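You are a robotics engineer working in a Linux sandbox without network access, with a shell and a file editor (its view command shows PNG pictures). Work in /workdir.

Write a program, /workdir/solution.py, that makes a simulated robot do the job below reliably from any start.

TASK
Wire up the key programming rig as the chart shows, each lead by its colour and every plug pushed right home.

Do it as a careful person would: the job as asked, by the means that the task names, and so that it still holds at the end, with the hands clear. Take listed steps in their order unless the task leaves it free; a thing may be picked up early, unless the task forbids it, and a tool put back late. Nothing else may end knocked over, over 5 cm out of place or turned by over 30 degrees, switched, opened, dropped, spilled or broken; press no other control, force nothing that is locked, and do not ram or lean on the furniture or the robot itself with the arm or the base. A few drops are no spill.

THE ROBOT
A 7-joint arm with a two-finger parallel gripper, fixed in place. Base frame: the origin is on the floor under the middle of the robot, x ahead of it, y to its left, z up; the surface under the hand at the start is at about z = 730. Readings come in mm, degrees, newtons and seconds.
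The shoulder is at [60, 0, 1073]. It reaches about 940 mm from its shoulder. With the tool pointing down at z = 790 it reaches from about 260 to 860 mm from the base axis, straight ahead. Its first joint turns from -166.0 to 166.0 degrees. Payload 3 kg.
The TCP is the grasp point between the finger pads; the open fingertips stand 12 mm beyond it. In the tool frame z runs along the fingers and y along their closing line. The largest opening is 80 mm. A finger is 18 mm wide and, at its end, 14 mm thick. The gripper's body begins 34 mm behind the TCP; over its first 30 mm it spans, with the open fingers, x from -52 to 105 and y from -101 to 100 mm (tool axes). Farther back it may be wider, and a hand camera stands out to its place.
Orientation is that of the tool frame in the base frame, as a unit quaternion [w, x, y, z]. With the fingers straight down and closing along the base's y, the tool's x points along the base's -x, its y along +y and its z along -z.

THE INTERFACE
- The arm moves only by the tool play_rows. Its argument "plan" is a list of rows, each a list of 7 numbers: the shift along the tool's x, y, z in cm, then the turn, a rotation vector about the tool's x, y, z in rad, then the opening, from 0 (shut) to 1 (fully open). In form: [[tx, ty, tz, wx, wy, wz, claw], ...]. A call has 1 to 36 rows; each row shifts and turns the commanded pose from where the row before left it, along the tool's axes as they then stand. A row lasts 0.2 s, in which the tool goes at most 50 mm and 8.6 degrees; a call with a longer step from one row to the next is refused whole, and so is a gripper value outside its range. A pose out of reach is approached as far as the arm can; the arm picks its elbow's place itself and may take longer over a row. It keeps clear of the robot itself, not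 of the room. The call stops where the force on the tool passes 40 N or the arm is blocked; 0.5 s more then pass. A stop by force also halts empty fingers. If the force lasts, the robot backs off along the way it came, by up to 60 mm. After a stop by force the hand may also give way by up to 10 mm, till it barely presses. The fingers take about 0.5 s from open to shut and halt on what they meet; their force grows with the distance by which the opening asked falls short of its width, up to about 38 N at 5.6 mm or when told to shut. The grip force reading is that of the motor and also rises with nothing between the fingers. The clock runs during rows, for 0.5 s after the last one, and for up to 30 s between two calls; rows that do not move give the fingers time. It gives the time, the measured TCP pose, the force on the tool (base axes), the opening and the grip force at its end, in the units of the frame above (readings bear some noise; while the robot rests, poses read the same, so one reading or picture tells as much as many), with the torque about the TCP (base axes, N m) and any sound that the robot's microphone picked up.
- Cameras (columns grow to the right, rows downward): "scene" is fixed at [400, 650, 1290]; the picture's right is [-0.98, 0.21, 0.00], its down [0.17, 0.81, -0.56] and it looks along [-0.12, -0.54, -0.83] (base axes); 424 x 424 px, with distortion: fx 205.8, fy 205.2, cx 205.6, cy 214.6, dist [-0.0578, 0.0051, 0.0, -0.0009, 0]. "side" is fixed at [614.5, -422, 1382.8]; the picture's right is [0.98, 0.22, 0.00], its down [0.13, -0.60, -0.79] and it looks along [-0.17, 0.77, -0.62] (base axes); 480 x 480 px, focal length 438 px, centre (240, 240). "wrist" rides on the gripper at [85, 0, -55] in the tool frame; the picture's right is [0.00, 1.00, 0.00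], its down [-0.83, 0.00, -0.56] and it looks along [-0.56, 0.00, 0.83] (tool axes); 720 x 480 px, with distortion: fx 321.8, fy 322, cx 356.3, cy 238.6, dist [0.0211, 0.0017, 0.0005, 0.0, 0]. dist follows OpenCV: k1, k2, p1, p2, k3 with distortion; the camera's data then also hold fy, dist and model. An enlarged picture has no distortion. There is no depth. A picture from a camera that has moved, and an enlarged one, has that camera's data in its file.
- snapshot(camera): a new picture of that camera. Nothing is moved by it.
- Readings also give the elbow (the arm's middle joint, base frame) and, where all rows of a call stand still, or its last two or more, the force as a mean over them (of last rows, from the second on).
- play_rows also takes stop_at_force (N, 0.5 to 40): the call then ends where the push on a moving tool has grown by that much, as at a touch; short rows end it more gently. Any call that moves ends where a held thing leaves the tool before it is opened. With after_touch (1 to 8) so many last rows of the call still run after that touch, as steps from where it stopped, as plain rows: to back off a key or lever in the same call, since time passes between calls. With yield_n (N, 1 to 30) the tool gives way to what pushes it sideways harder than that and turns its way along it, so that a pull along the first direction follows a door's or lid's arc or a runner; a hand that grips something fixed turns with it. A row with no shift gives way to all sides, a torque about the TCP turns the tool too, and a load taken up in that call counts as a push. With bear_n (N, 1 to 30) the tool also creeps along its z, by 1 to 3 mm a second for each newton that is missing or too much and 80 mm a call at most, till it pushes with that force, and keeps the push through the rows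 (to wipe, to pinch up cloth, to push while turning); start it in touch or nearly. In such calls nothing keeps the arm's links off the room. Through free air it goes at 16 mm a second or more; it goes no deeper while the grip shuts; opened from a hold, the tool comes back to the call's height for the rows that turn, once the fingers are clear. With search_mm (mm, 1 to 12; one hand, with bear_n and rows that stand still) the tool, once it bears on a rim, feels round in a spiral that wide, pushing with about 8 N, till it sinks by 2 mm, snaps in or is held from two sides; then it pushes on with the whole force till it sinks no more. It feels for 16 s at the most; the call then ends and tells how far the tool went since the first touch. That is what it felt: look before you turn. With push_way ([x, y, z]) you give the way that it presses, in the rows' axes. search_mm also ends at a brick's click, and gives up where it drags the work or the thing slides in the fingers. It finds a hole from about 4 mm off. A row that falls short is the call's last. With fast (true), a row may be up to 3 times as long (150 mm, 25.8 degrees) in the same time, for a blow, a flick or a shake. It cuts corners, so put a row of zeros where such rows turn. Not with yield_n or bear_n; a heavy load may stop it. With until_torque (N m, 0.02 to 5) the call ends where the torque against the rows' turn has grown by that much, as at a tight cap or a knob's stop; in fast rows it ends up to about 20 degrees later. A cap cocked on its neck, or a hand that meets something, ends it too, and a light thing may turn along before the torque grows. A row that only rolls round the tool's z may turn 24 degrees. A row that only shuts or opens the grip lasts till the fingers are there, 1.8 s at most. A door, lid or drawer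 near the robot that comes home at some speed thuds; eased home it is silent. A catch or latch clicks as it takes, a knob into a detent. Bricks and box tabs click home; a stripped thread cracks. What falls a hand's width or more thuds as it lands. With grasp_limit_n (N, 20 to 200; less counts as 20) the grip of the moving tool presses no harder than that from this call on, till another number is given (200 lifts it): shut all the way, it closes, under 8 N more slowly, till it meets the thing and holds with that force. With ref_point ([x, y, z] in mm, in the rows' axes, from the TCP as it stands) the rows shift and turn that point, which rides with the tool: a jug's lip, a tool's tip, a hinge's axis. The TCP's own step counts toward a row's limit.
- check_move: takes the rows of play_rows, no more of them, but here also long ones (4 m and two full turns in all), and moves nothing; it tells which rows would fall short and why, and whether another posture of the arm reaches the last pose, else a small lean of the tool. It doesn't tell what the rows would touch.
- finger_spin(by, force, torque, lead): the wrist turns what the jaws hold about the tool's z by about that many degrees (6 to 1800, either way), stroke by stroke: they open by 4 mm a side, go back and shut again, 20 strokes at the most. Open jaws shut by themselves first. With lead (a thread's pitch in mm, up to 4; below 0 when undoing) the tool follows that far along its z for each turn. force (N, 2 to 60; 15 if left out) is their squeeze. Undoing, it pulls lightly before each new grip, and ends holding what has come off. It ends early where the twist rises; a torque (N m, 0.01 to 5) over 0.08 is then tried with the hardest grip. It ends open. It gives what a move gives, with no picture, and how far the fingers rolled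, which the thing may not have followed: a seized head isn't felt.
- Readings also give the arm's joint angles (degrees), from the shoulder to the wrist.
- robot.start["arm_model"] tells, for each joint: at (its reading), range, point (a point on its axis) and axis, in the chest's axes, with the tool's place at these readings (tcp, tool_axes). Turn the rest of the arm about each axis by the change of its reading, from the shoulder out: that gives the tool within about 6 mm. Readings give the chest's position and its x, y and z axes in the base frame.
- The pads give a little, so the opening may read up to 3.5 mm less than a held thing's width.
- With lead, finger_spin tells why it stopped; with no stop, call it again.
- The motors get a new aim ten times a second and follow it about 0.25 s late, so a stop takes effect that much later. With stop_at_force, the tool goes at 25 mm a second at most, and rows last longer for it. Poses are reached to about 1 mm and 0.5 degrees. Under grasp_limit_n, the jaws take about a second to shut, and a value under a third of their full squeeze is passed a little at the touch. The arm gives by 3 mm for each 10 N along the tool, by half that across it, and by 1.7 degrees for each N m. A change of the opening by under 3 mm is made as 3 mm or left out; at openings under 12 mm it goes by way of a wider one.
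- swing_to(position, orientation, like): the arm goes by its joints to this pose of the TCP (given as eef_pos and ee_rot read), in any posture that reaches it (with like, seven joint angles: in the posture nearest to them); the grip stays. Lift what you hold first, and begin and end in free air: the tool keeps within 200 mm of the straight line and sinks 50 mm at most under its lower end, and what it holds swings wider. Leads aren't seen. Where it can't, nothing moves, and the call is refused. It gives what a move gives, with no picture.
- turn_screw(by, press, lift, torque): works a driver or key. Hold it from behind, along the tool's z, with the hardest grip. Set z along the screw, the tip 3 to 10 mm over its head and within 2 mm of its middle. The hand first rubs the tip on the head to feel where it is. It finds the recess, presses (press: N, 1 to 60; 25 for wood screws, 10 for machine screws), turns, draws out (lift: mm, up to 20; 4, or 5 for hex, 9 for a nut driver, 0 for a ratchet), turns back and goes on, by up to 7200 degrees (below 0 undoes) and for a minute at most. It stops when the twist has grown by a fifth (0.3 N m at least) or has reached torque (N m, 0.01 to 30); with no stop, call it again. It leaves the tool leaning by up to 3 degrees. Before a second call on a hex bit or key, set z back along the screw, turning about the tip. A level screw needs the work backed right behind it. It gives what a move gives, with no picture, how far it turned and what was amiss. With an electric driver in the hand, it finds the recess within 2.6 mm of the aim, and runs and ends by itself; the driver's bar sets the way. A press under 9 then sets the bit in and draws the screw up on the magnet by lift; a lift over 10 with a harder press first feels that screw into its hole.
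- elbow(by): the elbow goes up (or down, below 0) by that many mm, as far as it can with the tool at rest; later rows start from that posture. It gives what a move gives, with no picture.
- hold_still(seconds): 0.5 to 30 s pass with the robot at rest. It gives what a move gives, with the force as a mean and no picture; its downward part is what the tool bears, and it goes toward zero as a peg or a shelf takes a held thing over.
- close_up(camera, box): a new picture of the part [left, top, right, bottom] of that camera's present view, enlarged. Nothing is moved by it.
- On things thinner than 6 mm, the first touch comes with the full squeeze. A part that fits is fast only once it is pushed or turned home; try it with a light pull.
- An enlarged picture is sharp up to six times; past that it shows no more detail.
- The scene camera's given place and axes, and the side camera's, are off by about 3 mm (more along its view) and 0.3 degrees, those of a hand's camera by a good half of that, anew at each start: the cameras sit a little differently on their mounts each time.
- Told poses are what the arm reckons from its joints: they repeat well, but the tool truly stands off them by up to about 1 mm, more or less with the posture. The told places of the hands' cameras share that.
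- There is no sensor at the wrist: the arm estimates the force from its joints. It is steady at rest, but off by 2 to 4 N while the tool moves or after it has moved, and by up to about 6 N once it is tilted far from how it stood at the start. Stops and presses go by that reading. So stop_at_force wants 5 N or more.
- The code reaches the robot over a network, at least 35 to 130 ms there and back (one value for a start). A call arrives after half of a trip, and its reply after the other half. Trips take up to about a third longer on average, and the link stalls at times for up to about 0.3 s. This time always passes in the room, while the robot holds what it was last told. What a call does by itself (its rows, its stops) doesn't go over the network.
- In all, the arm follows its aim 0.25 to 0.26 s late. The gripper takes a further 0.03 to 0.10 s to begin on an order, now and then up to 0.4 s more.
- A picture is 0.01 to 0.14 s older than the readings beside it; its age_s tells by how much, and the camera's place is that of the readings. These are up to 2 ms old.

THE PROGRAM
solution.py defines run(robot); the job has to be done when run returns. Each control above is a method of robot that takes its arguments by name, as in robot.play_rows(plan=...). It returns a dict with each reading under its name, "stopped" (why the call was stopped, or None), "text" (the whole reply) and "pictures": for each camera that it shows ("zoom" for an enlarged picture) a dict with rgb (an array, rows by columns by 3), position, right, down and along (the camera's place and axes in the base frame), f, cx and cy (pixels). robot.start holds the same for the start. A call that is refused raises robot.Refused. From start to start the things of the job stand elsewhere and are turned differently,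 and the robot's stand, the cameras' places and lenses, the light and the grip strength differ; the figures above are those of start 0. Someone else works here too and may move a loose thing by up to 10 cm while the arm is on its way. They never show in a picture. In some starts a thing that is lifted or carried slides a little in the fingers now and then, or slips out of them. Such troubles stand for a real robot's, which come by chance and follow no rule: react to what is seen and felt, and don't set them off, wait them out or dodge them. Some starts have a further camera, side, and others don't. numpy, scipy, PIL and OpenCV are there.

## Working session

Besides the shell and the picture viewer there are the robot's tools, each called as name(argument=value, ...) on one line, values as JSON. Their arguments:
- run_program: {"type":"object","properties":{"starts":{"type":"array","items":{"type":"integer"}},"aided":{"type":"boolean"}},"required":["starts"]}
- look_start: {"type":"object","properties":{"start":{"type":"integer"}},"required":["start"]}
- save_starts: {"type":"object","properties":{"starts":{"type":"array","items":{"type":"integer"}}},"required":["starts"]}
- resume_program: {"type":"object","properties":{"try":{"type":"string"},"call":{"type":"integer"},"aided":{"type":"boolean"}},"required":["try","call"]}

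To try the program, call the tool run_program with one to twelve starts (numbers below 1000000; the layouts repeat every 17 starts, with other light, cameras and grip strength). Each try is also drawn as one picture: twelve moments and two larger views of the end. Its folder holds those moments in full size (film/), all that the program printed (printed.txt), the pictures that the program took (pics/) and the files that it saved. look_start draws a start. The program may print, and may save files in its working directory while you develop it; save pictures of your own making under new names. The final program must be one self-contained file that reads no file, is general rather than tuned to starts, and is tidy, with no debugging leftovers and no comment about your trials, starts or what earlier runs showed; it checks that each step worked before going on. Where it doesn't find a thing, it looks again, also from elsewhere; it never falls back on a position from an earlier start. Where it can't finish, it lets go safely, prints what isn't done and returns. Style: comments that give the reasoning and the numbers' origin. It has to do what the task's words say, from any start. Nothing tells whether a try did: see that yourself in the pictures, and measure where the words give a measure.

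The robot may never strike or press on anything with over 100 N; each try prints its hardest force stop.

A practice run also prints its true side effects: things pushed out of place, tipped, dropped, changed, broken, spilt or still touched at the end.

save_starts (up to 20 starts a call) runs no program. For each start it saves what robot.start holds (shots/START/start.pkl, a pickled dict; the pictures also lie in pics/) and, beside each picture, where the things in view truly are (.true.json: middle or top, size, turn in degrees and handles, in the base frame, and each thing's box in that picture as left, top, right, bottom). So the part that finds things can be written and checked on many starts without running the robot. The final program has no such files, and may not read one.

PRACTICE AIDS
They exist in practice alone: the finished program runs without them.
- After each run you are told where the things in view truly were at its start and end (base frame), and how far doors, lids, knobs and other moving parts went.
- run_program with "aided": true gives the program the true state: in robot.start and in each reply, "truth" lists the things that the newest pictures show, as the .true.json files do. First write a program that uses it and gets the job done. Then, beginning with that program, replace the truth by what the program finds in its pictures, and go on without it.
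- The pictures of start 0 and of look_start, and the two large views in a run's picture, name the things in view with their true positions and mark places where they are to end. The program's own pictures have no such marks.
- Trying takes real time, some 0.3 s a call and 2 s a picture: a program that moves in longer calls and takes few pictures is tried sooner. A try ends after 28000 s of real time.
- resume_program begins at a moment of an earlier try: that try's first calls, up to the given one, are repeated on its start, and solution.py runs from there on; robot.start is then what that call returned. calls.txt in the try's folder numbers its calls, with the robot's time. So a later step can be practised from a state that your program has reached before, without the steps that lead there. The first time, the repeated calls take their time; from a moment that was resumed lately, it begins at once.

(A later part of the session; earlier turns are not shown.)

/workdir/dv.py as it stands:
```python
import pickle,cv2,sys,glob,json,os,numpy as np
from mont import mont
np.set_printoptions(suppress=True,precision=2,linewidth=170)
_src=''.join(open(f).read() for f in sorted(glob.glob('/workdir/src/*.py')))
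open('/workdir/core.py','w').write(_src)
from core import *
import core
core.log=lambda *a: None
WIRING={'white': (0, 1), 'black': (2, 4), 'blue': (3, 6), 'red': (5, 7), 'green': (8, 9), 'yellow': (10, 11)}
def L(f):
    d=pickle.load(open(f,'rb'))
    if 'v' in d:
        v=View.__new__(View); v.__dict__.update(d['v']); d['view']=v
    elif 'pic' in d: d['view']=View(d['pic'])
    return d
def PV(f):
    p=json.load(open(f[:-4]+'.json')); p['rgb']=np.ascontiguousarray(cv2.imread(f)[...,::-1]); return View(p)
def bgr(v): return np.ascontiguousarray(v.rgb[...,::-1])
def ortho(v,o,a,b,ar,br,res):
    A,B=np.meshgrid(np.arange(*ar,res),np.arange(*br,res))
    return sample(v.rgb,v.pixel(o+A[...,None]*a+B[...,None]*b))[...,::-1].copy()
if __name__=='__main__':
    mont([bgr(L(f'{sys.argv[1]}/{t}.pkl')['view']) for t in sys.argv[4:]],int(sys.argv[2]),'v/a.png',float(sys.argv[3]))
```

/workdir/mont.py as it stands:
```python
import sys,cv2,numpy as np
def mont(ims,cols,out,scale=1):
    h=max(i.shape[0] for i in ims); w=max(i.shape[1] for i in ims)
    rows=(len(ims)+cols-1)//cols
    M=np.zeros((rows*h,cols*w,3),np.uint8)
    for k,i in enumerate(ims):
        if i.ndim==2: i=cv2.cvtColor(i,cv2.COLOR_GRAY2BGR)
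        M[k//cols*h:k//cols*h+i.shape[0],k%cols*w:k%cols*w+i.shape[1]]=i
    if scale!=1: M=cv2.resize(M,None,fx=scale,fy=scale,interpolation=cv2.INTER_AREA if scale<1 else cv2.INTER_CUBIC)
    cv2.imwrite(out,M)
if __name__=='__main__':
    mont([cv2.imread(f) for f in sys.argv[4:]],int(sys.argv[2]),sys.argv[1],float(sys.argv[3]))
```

```bash
cd /workdir; md5sum solution.py; ls runs/030_start105/pics | tail -14; ls runs/030_start105/film; cat > t58.py <<'E'
from dv import *
rows=[]
for r in sorted(glob.glob(sys.argv[1])):
    fs=sorted(glob.glob(r+'/pics/*zoom*.png'))[-6:]
    ims=[cv2.resize(cv2.imread(f)[60:420],None,fx=.37,fy=.37,interpolation=cv2.INTER_AREA) for f in fs[::-1]]
    im=np.hstack(ims); cv2.putText(im,r[9:],(3,14),0,.5,(255,0,255),2); rows.append(im)
cv2.imwrite('v/a.png',np.vstack(rows))
E
python3 t58.py 'runs/030*'
```

```text
921f6346f57bff7058e68a76905aa613  solution.py
640_zoom.json
640_zoom.png
652_zoom.json
652_zoom.png
654_zoom.json
654_zoom.png
657_zoom.json
657_zoom.png
659_zoom.json
659_zoom.png
661_zoom.json
661_zoom.png
663_zoom.json
663_zoom.png
00_0s.png
01_37s.png
02_70s.png
03_118s.png
04_164s.png
05_246s.png
06_304s.png
07_436s.png
08_607s.png
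09_755s.png
10_888s.png
11_999s.png
```

View /workdir/v/a.png

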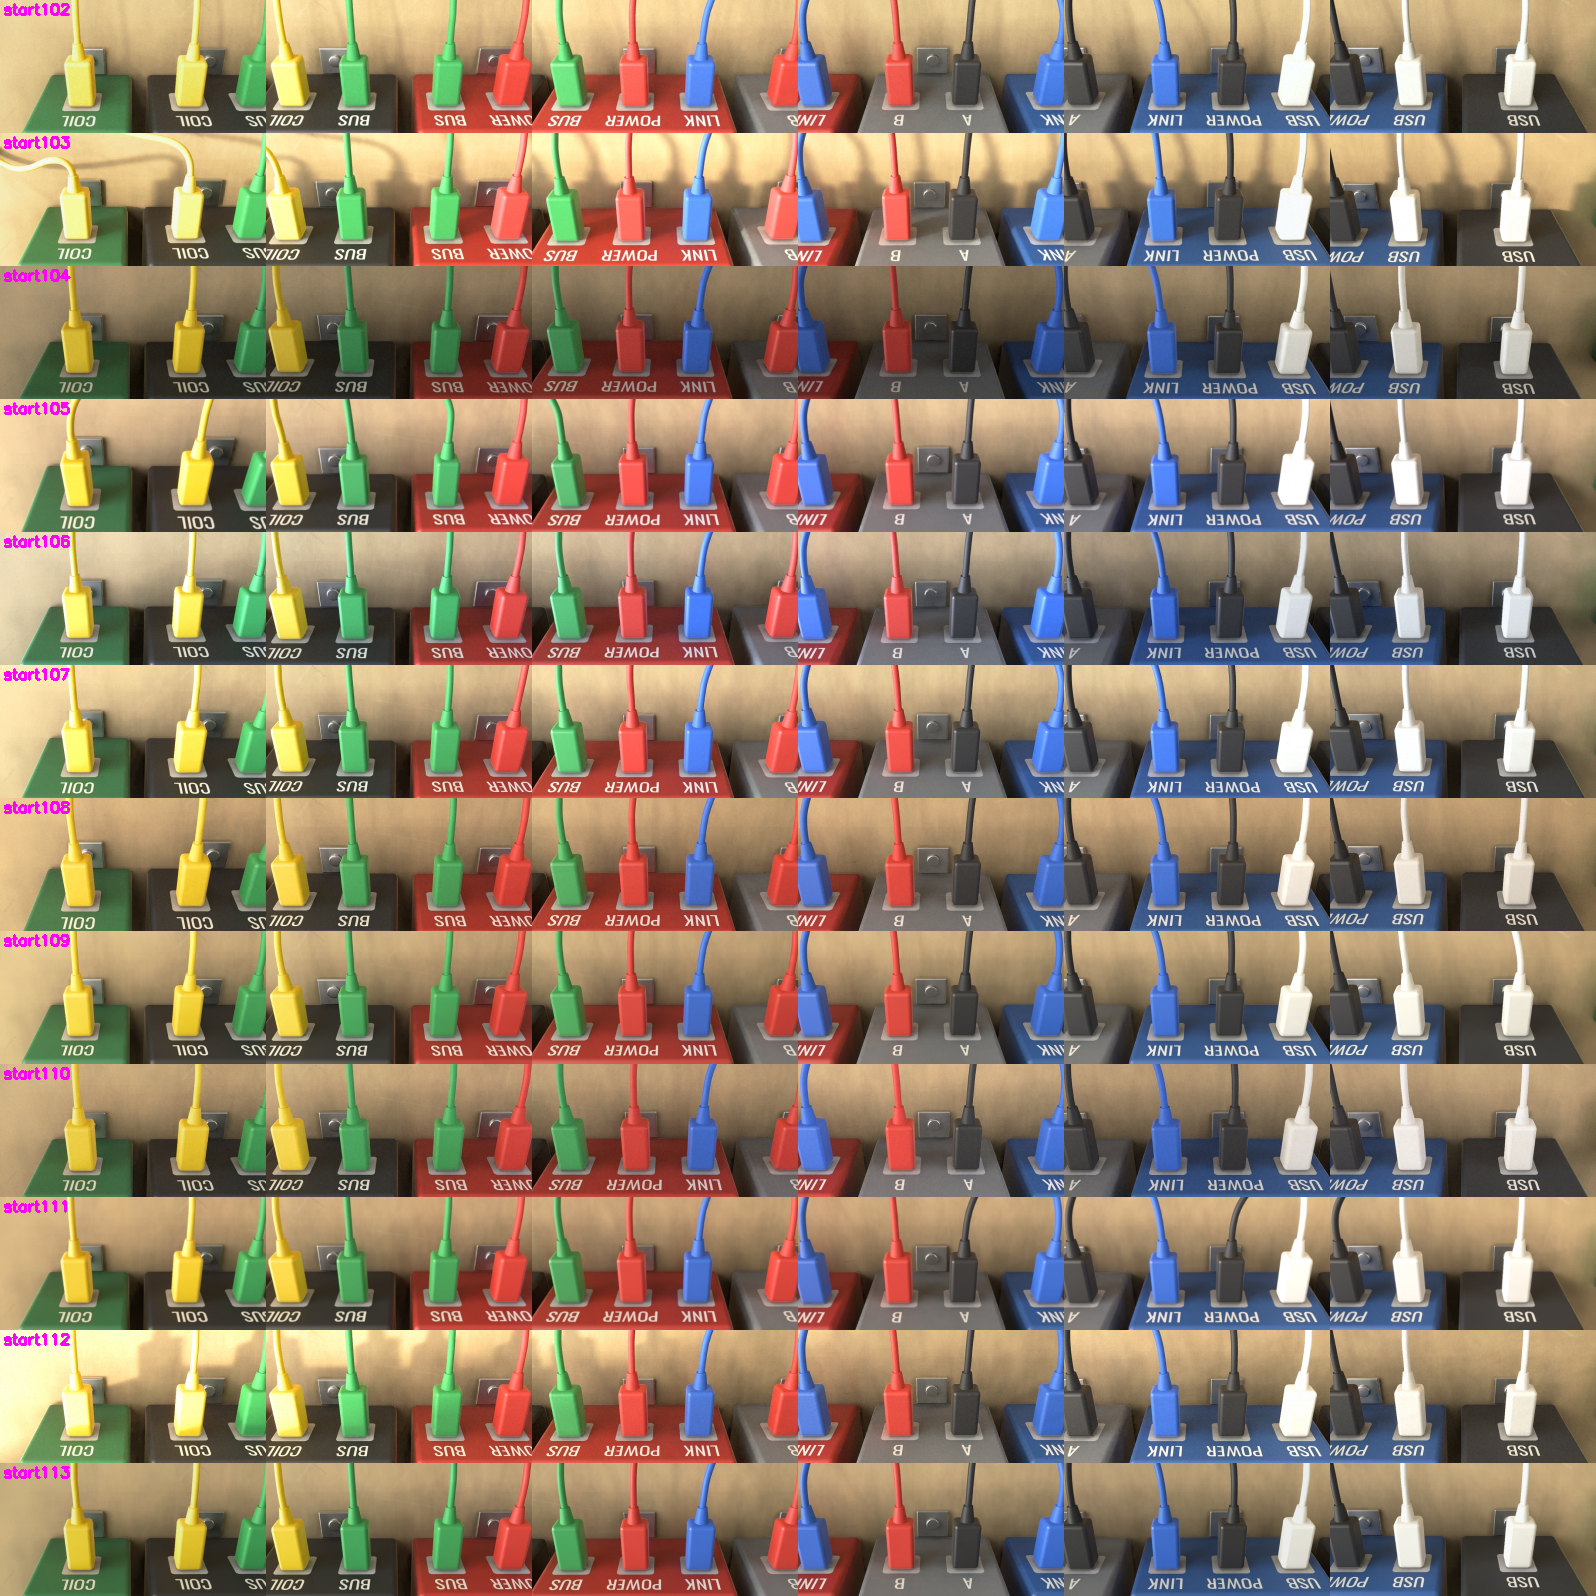

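View /workdir/runs/030_start105/film.png

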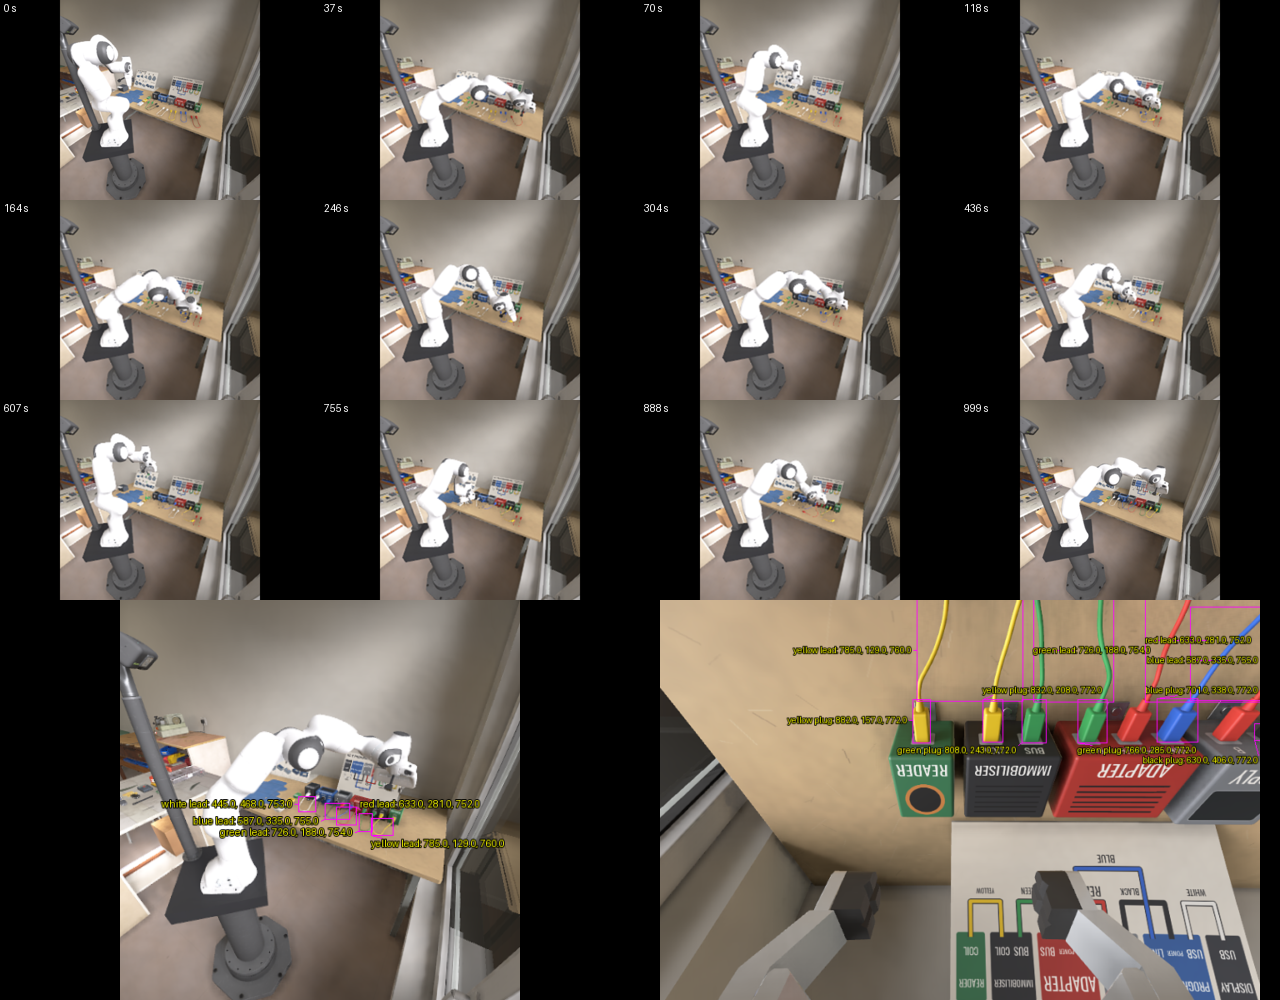

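run_program(starts=[114,115,116,117,118,120,122])

```text
start 114: the program ran to its end; ended at 710 s after 440 calls; force stops 0; side effects: none; picture: runs/031_start114/film.png
truly, at the start (base frame, mm): green lead middle [238.0, 324.0, 734.0]; green plug middle [319.0, 390.0, 737.0], turned -65.0 degrees; green plug middle [341.0, 343.0, 737.0], turned -65.0 degrees; black lead middle [397.0, 238.0, 734.0]; black plug middle [409.0, 332.0, 737.0], turned -23.0 degrees; black plug middle [457.0, 311.0, 737.0], turned -23.0 degrees; white lead middle [417.0, 141.0, 734.0]; white plug middle [443.0, 231.0, 737.0], turned -32.0 degrees; white plug middle [487.0, 204.0, 737.0], turned -32.0 degrees; yellow lead middle [491.0, 82.0, 734.0]; yellow plug middle [533.0, 170.0, 737.0], turned -41.0 degrees; yellow plug middle [572.0, 136.0, 737.0], turned -41.0 degrees; blue lead middle [569.0, 32.0, 734.0]; blue plug middle [622.0, 112.0, 737.0], turned -49.0 degrees; blue plug middle [656.0, 73.0, 737.0], turned -49.0 degrees; red lead middle [643.0, -30.0, 734.0]
truly, at the end (base frame, mm): green lead middle [612.0, 89.0, 752.0]; green plug middle [660.0, 179.0, 772.0], turned -45.0 degrees; green plug middle [702.0, 137.0, 772.0], turned -45.0 degrees; black lead middle [427.0, 273.0, 756.0]; black plug middle [454.0, 370.0, 772.0], turned -45.0 degrees; black plug middle [524.0, 300.0, 772.0], turned -45.0 degrees; white lead middle [338.0, 363.0, 752.0]; white plug middle [375.0, 449.0, 772.0], turned -45.0 degrees; white plug middle [424.0, 400.0, 772.0], turned -45.0 degrees; yellow lead middle [687.0, 13.0, 752.0]; yellow plug middle [726.0, 101.0, 772.0], turned -45.0 degrees; yellow plug middle [776.0, 51.0, 772.0], turned -45.0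 degrees; blue lead middle [480.0, 227.0, 758.0]; blue plug middle [485.0, 341.0, 772.0], turned -45.0 degrees; blue plug middle [595.0, 232.0, 772.0], turned -45.0 degrees; red lead middle [527.0, 174.0, 755.0]

start 115: the program ran to its end; ended at 658 s after 412 calls; force stops 0; side effects: none; picture: runs/031_start115/film.png
truly, at the start (base frame, mm): green lead middle [288.0, 317.0, 734.0]; green plug middle [348.0, 403.0, 737.0], turned -49.0 degrees; green plug middle [382.0, 364.0, 737.0], turned -49.0 degrees; black lead middle [423.0, 282.0, 734.0]; black plug middle [451.0, 372.0, 737.0], turned -34.0 degrees; black plug middle [495.0, 343.0, 737.0], turned -34.0 degrees; white lead middle [478.0, 206.0, 734.0]; white plug middle [528.0, 286.0, 737.0], turned -48.0 degrees; white plug middle [562.0, 247.0, 737.0], turned -48.0 degrees; yellow lead middle [424.0, 120.0, 734.0]; yellow plug middle [475.0, 203.0, 737.0], turned -47.0 degrees; yellow plug middle [510.0, 165.0, 737.0], turned -47.0 degrees; blue lead middle [527.0, 98.0, 734.0]; blue plug middle [579.0, 180.0, 737.0], turned -48.0 degrees; blue plug middle [614.0, 141.0, 737.0], turned -48.0 degrees; red lead middle [628.0, 11.0, 734.0]
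truly, at the end (base frame, mm): green lead middle [647.0, 124.0, 752.0]; green plug middle [695.0, 214.0, 772.0], turned -45.0 degrees; green plug middle [737.0, 172.0, 772.0], turned -45.0 degrees; black lead middle [464.0, 309.0, 752.0]; black plug middle [489.0, 405.0, 772.0], turned -44.0 degrees; black plug middle [559.0, 336.0, 772.0], turned -45.0 degrees; white lead middle [373.0, 398.0, 752.0]; white plug middle [410.0, 484.0, 772.0], turned -45.0 degrees; white plug middle [460.0, 435.0, 772.0], turned -45.0 degrees; yellow lead middle [723.0, 48.0, 752.0]; yellow plug middle [761.0, 137.0, 772.0], turned -45.0 degrees; yellow plug middle [811.0, 87.0, 772.0], turned -45.0 degrees; blue lead middle [516.0, 264.0, 755.0]; blue plug middle [521.0, 377.0, 772.0], turned -45.0 degrees; blue plug middle [630.0, 267.0, 772.0], turned -45.0 degrees; red lead middle [562.0, 210.0, 753.0]

start 116: the program ran to its end; ended at 711 s after 459 calls; force stops 0; side effects: none; picture: runs/031_start116/film.png
truly, at the start (base frame, mm): green lead middle [316.0, 430.0, 734.0]; green plug middle [391.0, 503.0, 737.0], turned -60.0 degrees; green plug middle [417.0, 458.0, 737.0], turned -61.0 degrees; black lead middle [385.0, 312.0, 734.0]; black plug middle [445.0, 385.0, 737.0], turned -55.0 degrees; black plug middle [475.0, 342.0, 737.0], turned -55.0 degrees; white lead middle [491.0, 265.0, 734.0]; white plug middle [535.0, 349.0, 737.0], turned -44.0 degrees; white plug middle [572.0, 313.0, 737.0], turned -44.0 degrees; yellow lead middle [533.0, 165.0, 734.0]; yellow plug middle [601.0, 235.0, 737.0], turned -59.0 degrees; yellow plug middle [627.0, 190.0, 737.0], turned -59.0 degrees; blue lead middle [641.0, 72.0, 734.0]; blue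 plug middle [688.0, 151.0, 737.0], turned -45.0 degrees; blue plug middle [713.0, 137.0, 737.0], turned -34.0 degrees; red lead middle [687.0, 17.0, 734.0]
truly, at the end (base frame, mm): green lead middle [682.0, 160.0, 752.0]; green plug middle [731.0, 249.0, 772.0], turned -45.0 degrees; green plug middle [772.0, 208.0, 772.0], turned -45.0 degrees; black lead middle [498.0, 344.0, 755.0]; black plug middle [525.0, 441.0, 772.0], turned -45.0 degrees; black plug middle [594.0, 371.0, 772.0], turned -45.0 degrees; white lead middle [409.0, 434.0, 752.0]; white plug middle [445.0, 520.0, 772.0], turned -45.0 degrees; white plug middle [495.0, 470.0, 772.0], turned -45.0 degrees; yellow lead middle [758.0, 84.0, 752.0]; yellow plug middle [796.0, 172.0, 772.0], turned -45.0 degrees; yellow plug middle [847.0, 122.0, 772.0], turned -45.0 degrees; blue lead middle [551.0, 298.0, 758.0]; blue plug middle [556.0, 412.0, 772.0], turned -45.0 degrees; blue plug middle [665.0, 303.0, 772.0], turned -45.0 degrees; red lead middle [597.0, 245.0, 755.0]
the blue plug had to be pulled into the open

start 117: the program ran to its end; ended at 738 s after 456 calls; force stops 0; side effects: none; picture: runs/031_start117/film.png
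truly, at the start (base frame, mm): green lead middle [195.0, 434.0, 734.0]; green plug middle [252.0, 522.0, 737.0], turned -47.0 degrees; green plug middle [288.0, 484.0, 737.0], turned -47.0 degrees; black lead middle [287.0, 340.0, 734.0]; black plug middle [350.0, 412.0, 737.0], turned -57.0 degrees; black plug middle [378.0, 368.0, 737.0], turned -57.0 degrees; white lead middle [385.0, 254.0, 734.0]; white plug middle [432.0, 337.0, 737.0], turned -45.0 degrees; white plug middle [468.0, 300.0, 737.0], turned -45.0 degrees; yellow lead middle [422.0, 181.0, 734.0]; yellow plug middle [488.0, 253.0, 737.0], turned -58.0 degrees; yellow plug middle [516.0, 209.0, 737.0], turned -58.0 degrees; blue lead middle [503.0, 89.0, 734.0]; blue plug middle [561.0, 167.0, 737.0], turned -52.0 degrees; blue plug middle [593.0, 126.0, 737.0], turned -52.0 degrees; red lead middle [618.0, 53.0, 734.0]
truly, at the end (base frame, mm): green lead middle [577.0, 195.0, 752.0]; green plug middle [625.0, 285.0, 772.0], turned -45.0 degrees; green plug middle [666.0, 243.0, 772.0], turned -45.0 degrees; black lead middle [392.0, 379.0, 756.0]; black plug middle [419.0, 476.0, 772.0], turned -45.0 degrees; black plug middle [488.0, 406.0, 772.0], turned -45.0 degrees; white lead middle [303.0, 469.0, 752.0]; white plug middle [339.0, 555.0, 772.0], turned -45.0 degrees; white plug middle [389.0, 506.0, 772.0], turned -45.0 degrees; yellow lead middle [652.0, 119.0, 752.0]; yellow plug middle [690.0, 207.0, 772.0], turned -45.0 degrees; yellow plug middle [741.0, 157.0, 772.0], turned -45.0 degrees; blue lead middle [444.0, 333.0, 758.0]; blue plug middle [450.0, 447.0, 772.0], turned -45.0 degrees; blue plug middle [559.0, 338.0, 772.0], turned -45.0 degrees; red lead middle [491.0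, 280.0, 755.0]

start 118: the program ran to its end; ended at 689 s after 435 calls; force stops 0; side effects: none; picture: runs/031_start118/film.png
truly, at the start (base frame, mm): green lead middle [270.0, 393.0, 734.0]; green plug middle [285.0, 496.0, 737.0], turned -23.0 degrees; green plug middle [333.0, 476.0, 737.0], turned -23.0 degrees; black lead middle [354.0, 347.0, 734.0]; black plug middle [386.0, 436.0, 737.0], turned -36.0 degrees; black plug middle [428.0, 405.0, 737.0], turned -36.0 degrees; white lead middle [342.0, 260.0, 734.0]; white plug middle [401.0, 333.0, 738.0], turned -55.0 degrees; white plug middle [432.0, 291.0, 737.0], turned -55.0 degrees; yellow lead middle [459.0, 206.0, 734.0]; yellow plug middle [506.0, 291.0, 737.0], turned -44.0 degrees; yellow plug middle [543.0, 255.0, 737.0], turned -44.0 degrees; blue lead middle [544.0, 122.0, 734.0]; blue plug middle [583.0, 210.0, 737.0], turned -39.0 degrees; blue plug middle [623.0, 178.0, 737.0], turned -39.0 degrees; red lead middle [530.0, 15.0, 734.0]
truly, at the end (base frame, mm): green lead middle [576.0, 195.0, 752.0]; green plug middle [625.0, 285.0, 772.0], turned -45.0 degrees; green plug middle [666.0, 243.0, 772.0], turned -45.0 degrees; black lead middle [391.0, 379.0, 756.0]; black plug middle [419.0, 476.0, 772.0], turned -45.0 degrees; black plug middle [488.0, 407.0, 772.0], turned -45.0 degrees; white lead middle [303.0, 469.0, 752.0]; white plug middle [339.0, 555.0, 772.0], turned -45.0 degrees; white plug middle [389.0, 505.0, 772.0], turned -45.0 degrees; yellow lead middle [652.0, 119.0, 752.0]; yellow plug middle [690.0, 208.0, 772.0], turned -45.0 degrees; yellow plug middle [741.0, 157.0, 772.0], turned -45.0 degrees; blue lead middle [444.0,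 334.0, 758.0]; blue plug middle [450.0, 447.0, 772.0], turned -45.0 degrees; blue plug middle [559.0, 338.0, 772.0], turned -45.0 degrees; red lead middle [491.0, 280.0, 754.0]

start 120: the program ran to its end; ended at 1079 s after 655 calls; force stops 0; side effects: none; picture: runs/031_start120/film.png
truly, at the start (base frame, mm): green lead middle [261.0, 394.0, 734.0]; green plug middle [331.0, 472.0, 737.0], turned -56.0 degrees; green plug middle [360.0, 429.0, 737.0], turned -56.0 degrees; black lead middle [321.0, 298.0, 734.0]; black plug middle [374.0, 376.0, 737.0], turned -50.0 degrees; black plug middle [407.0, 337.0, 737.0], turned -50.0 degrees; white lead middle [387.0, 206.0, 734.0]; white plug middle [437.0, 287.0, 737.0], turned -48.0 degrees; white plug middle [472.0, 248.0, 737.0], turned -48.0 degrees; yellow lead middle [515.0, 212.0, 734.0]; yellow plug middle [529.0, 297.0, 737.0], turned -76.0 degrees; yellow plug middle [541.0, 246.0, 737.0], turned -76.0 degrees; blue lead middle [528.0, 158.0, 734.0]; blue plug middle [604.0, 218.0, 738.0], turned -66.0 degrees; blue plug middle [625.0, 171.0, 737.0], turned -66.0 degrees; red lead middle [625.0, -39.0, 734.0]
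truly, at the end (base frame, mm): green lead middle [612.0, 159.0, 752.0]; green plug middle [660.0, 249.0, 772.0], turned -45.0 degrees; green plug middle [702.0, 208.0, 772.0], turned -45.0 degrees; black lead middle [453.0, 340.0, 777.0]; black plug middle [453.0, 439.0, 772.0], turned -43.0 degrees; black plug middle [524.0, 370.0, 772.0], turned -43.0 degrees; white lead middle [337.0, 434.0, 751.0]; white plug middle [375.0, 520.0, 772.0], turned -45.0 degrees; white plug middle [424.0, 470.0, 771.0], turned -45.0 degrees; yellow lead middle [752.0, 80.0, 753.0]; yellow plug middle [726.0, 172.0, 772.0], turned -45.0 degrees; yellow plug middle [776.0, 122.0, 772.0], turned -45.0 degrees; blue lead middle [494.0, 304.0, 760.0]; blue plug middle [595.0, 303.0, 772.0], turned -45.0 degrees; blue plug middle [484.0, 411.0, 772.0], turned -44.0 degrees; red lead middle [527.0, 246.0, 752.0]
the fingers did not get hold of the blue plug
the blue plug had to be pulled into the open
the way with the blue lead is blocked
the way with the blue lead is blocked
the way with the blue lead is blocked
the way with the blue lead is blocked
the fingers did not get hold of the blue cord
the way with the blue lead is blocked
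the way with the blue lead is blocked
the fingers did not get hold of the blue cord
the way with the blue lead is blocked
the way with the blue lead is blocked
the way with the blue lead is blocked
the way with the blue lead is blocked
the way with the blue lead is blocked
the way with the blue lead is blocked

start 122: the program ran to its end; ended at 902 s after 593 calls; force stops 0; side effects: none; picture: runs/031_start122/film.png
truly, at the start (base frame, mm): green lead middle [375.0, 411.0, 736.0]; green plug middle [402.0, 511.0, 737.0], turned -30.0 degrees; green plug middle [448.0, 488.0, 738.0], turned -29.0 degrees; black lead middle [401.0, 377.0, 734.0]; black plug middle [482.0, 437.0, 737.0], turned -63.0 degrees; black plug middle [488.0, 384.0, 737.0], turned -66.0 degrees; white lead middle [491.0, 249.0, 734.0]; white plug middle [545.0, 326.0, 737.0], turned -51.0 degrees; white plug middle [578.0, 286.0, 737.0], turned -51.0 degrees; yellow lead middle [590.0, 157.0, 734.0]; yellow plug middle [613.0, 251.0, 737.0], turned -29.0 degrees; yellow plug middle [658.0, 226.0, 737.0], turned -29.0 degrees; blue lead middle [697.0, 100.0, 734.0]; blue plug middle [710.0, 196.0, 737.0], turned -23.0 degrees; blue plug middle [758.0, 176.0, 737.0], turned -23.0 degrees; red lead middle [783.0, -2.0, 734.0]
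truly, at the end (base frame, mm): green lead middle [718.0, 195.0, 752.0]; green plug middle [766.0, 285.0, 772.0], turned -45.0 degrees; green plug middle [808.0, 243.0, 772.0], turned -45.0 degrees; black lead middle [534.0, 379.0, 752.0]; black plug middle [560.0, 476.0, 772.0], turned -45.0 degrees; black plug middle [630.0, 406.0, 772.0], turned -45.0 degrees; white lead middle [444.0, 469.0, 752.0]; white plug middle [481.0, 555.0, 772.0], turned -45.0 degrees; white plug middle [530.0, 505.0, 772.0], turned -45.0 degrees; yellow lead middle [794.0, 119.0, 752.0]; yellow plug middle [832.0, 207.0, 772.0], turned -45.0 degrees; yellow plug middle [882.0, 157.0, 772.0], turned -45.0 degrees; blue lead middle [586.0, 335.0, 756.0]; blue plug middle [591.0, 447.0, 772.0], turned -45.0 degrees; blue plug middle [701.0, 338.0, 772.0], turned -45.0 degrees; red lead middle [633.0, 281.0, 753.0]
the fingers did not get hold of the black plug
the yellow plug is no longer where it was
there is no room for the fingers at the blue lead
```

```bash
cd /workdir; python3 t58.py 'runs/031*'; cp v/a.png v/b.png; head -3 runs/031_start120/calls.txt | cut -c1-200; tail -45 runs/031_start120/calls.txt | cut -c1-110; cat > t59.py <<'E'
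from dv import *
r=sys.argv[1]; fs=sorted(glob.glob(r+'/pics/*_wrist.png')); fs=[f for f in fs if int(os.path.basename(f)[:3])>=int(sys.argv[2])][::int(sys.argv[3])][:12]
ims=[]
for f in fs:
    im=cv2.imread(f); cv2.putText(im,os.path.basename(f),(5,470),0,.9,(255,0,255),2); ims.append(im)
mont(ims,4,'v/a.png',.55)
E
ls runs/031_start120/pics/*_wrist.png | wc -l;  ls runs/031_start120/pics/*_wrist.png | sed 's/.*\///; s/_wrist.png//' | tr '\n' ' '
```

```text
1 2.2 s play_rows
2 2.3 s snapshot
3 3.3 s play_rows
611 1017.1 s snapshot
612 1019.7 s play_rows
613 1019.8 s snapshot
614 1021.6 s play_rows
615 1023.1 s play_rows
616 1023.2 s snapshot
617 1025.7 s swing_to
618 1028.5 s play_rows
619 1028.5 s close_up
620 1031.1 s play_rows
621 1033.8 s play_rows
622 1034.8 s play_rows
623 1034.9 s close_up
624 1046.8 s play_rows
625 1047.6 s play_rows
626 1047.6 s close_up
627 1049.0 s play_rows
628 1049.0 s close_up
629 1050.3 s close_up
630 1051.5 s play_rows
631 1052.5 s play_rows
632 1053.4 s play_rows
633 1055.2 s play_rows
634 1056.5 s play_rows
635 1057.7 s play_rows
636 1058.8 s play_rows
637 1060.0 s play_rows
638 1061.0 s play_rows
639 1062.1 s play_rows
640 1064.1 s play_rows
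641 1064.1 s close_up
642 1065.5 s play_rows
643 1065.5 s close_up
644 1066.8 s play_rows
645 1066.8 s close_up
646 1068.2 s play_rows
647 1068.2 s close_up
648 1069.5 s play_rows
649 1069.6 s close_up
650 1071.0 s play_rows
651 1071.0 s close_up
652 1072.0 s play_rows
653 1072.7 s play_rows
654 1073.7 s play_rows
655 1078.5 s play_rows
64
000 002 008 010 012 017 020 022 040 058 060 063 102 135 137 140 160 174 176 178 214 245 247 250 282 307 309 311 338 366 368 370 391 393 395 437 456 459 462 480 482 484 514 540 542 544 557 559 561 579 581 583 597 599 602 620 622 624 641 645 648 664 666 669 
```

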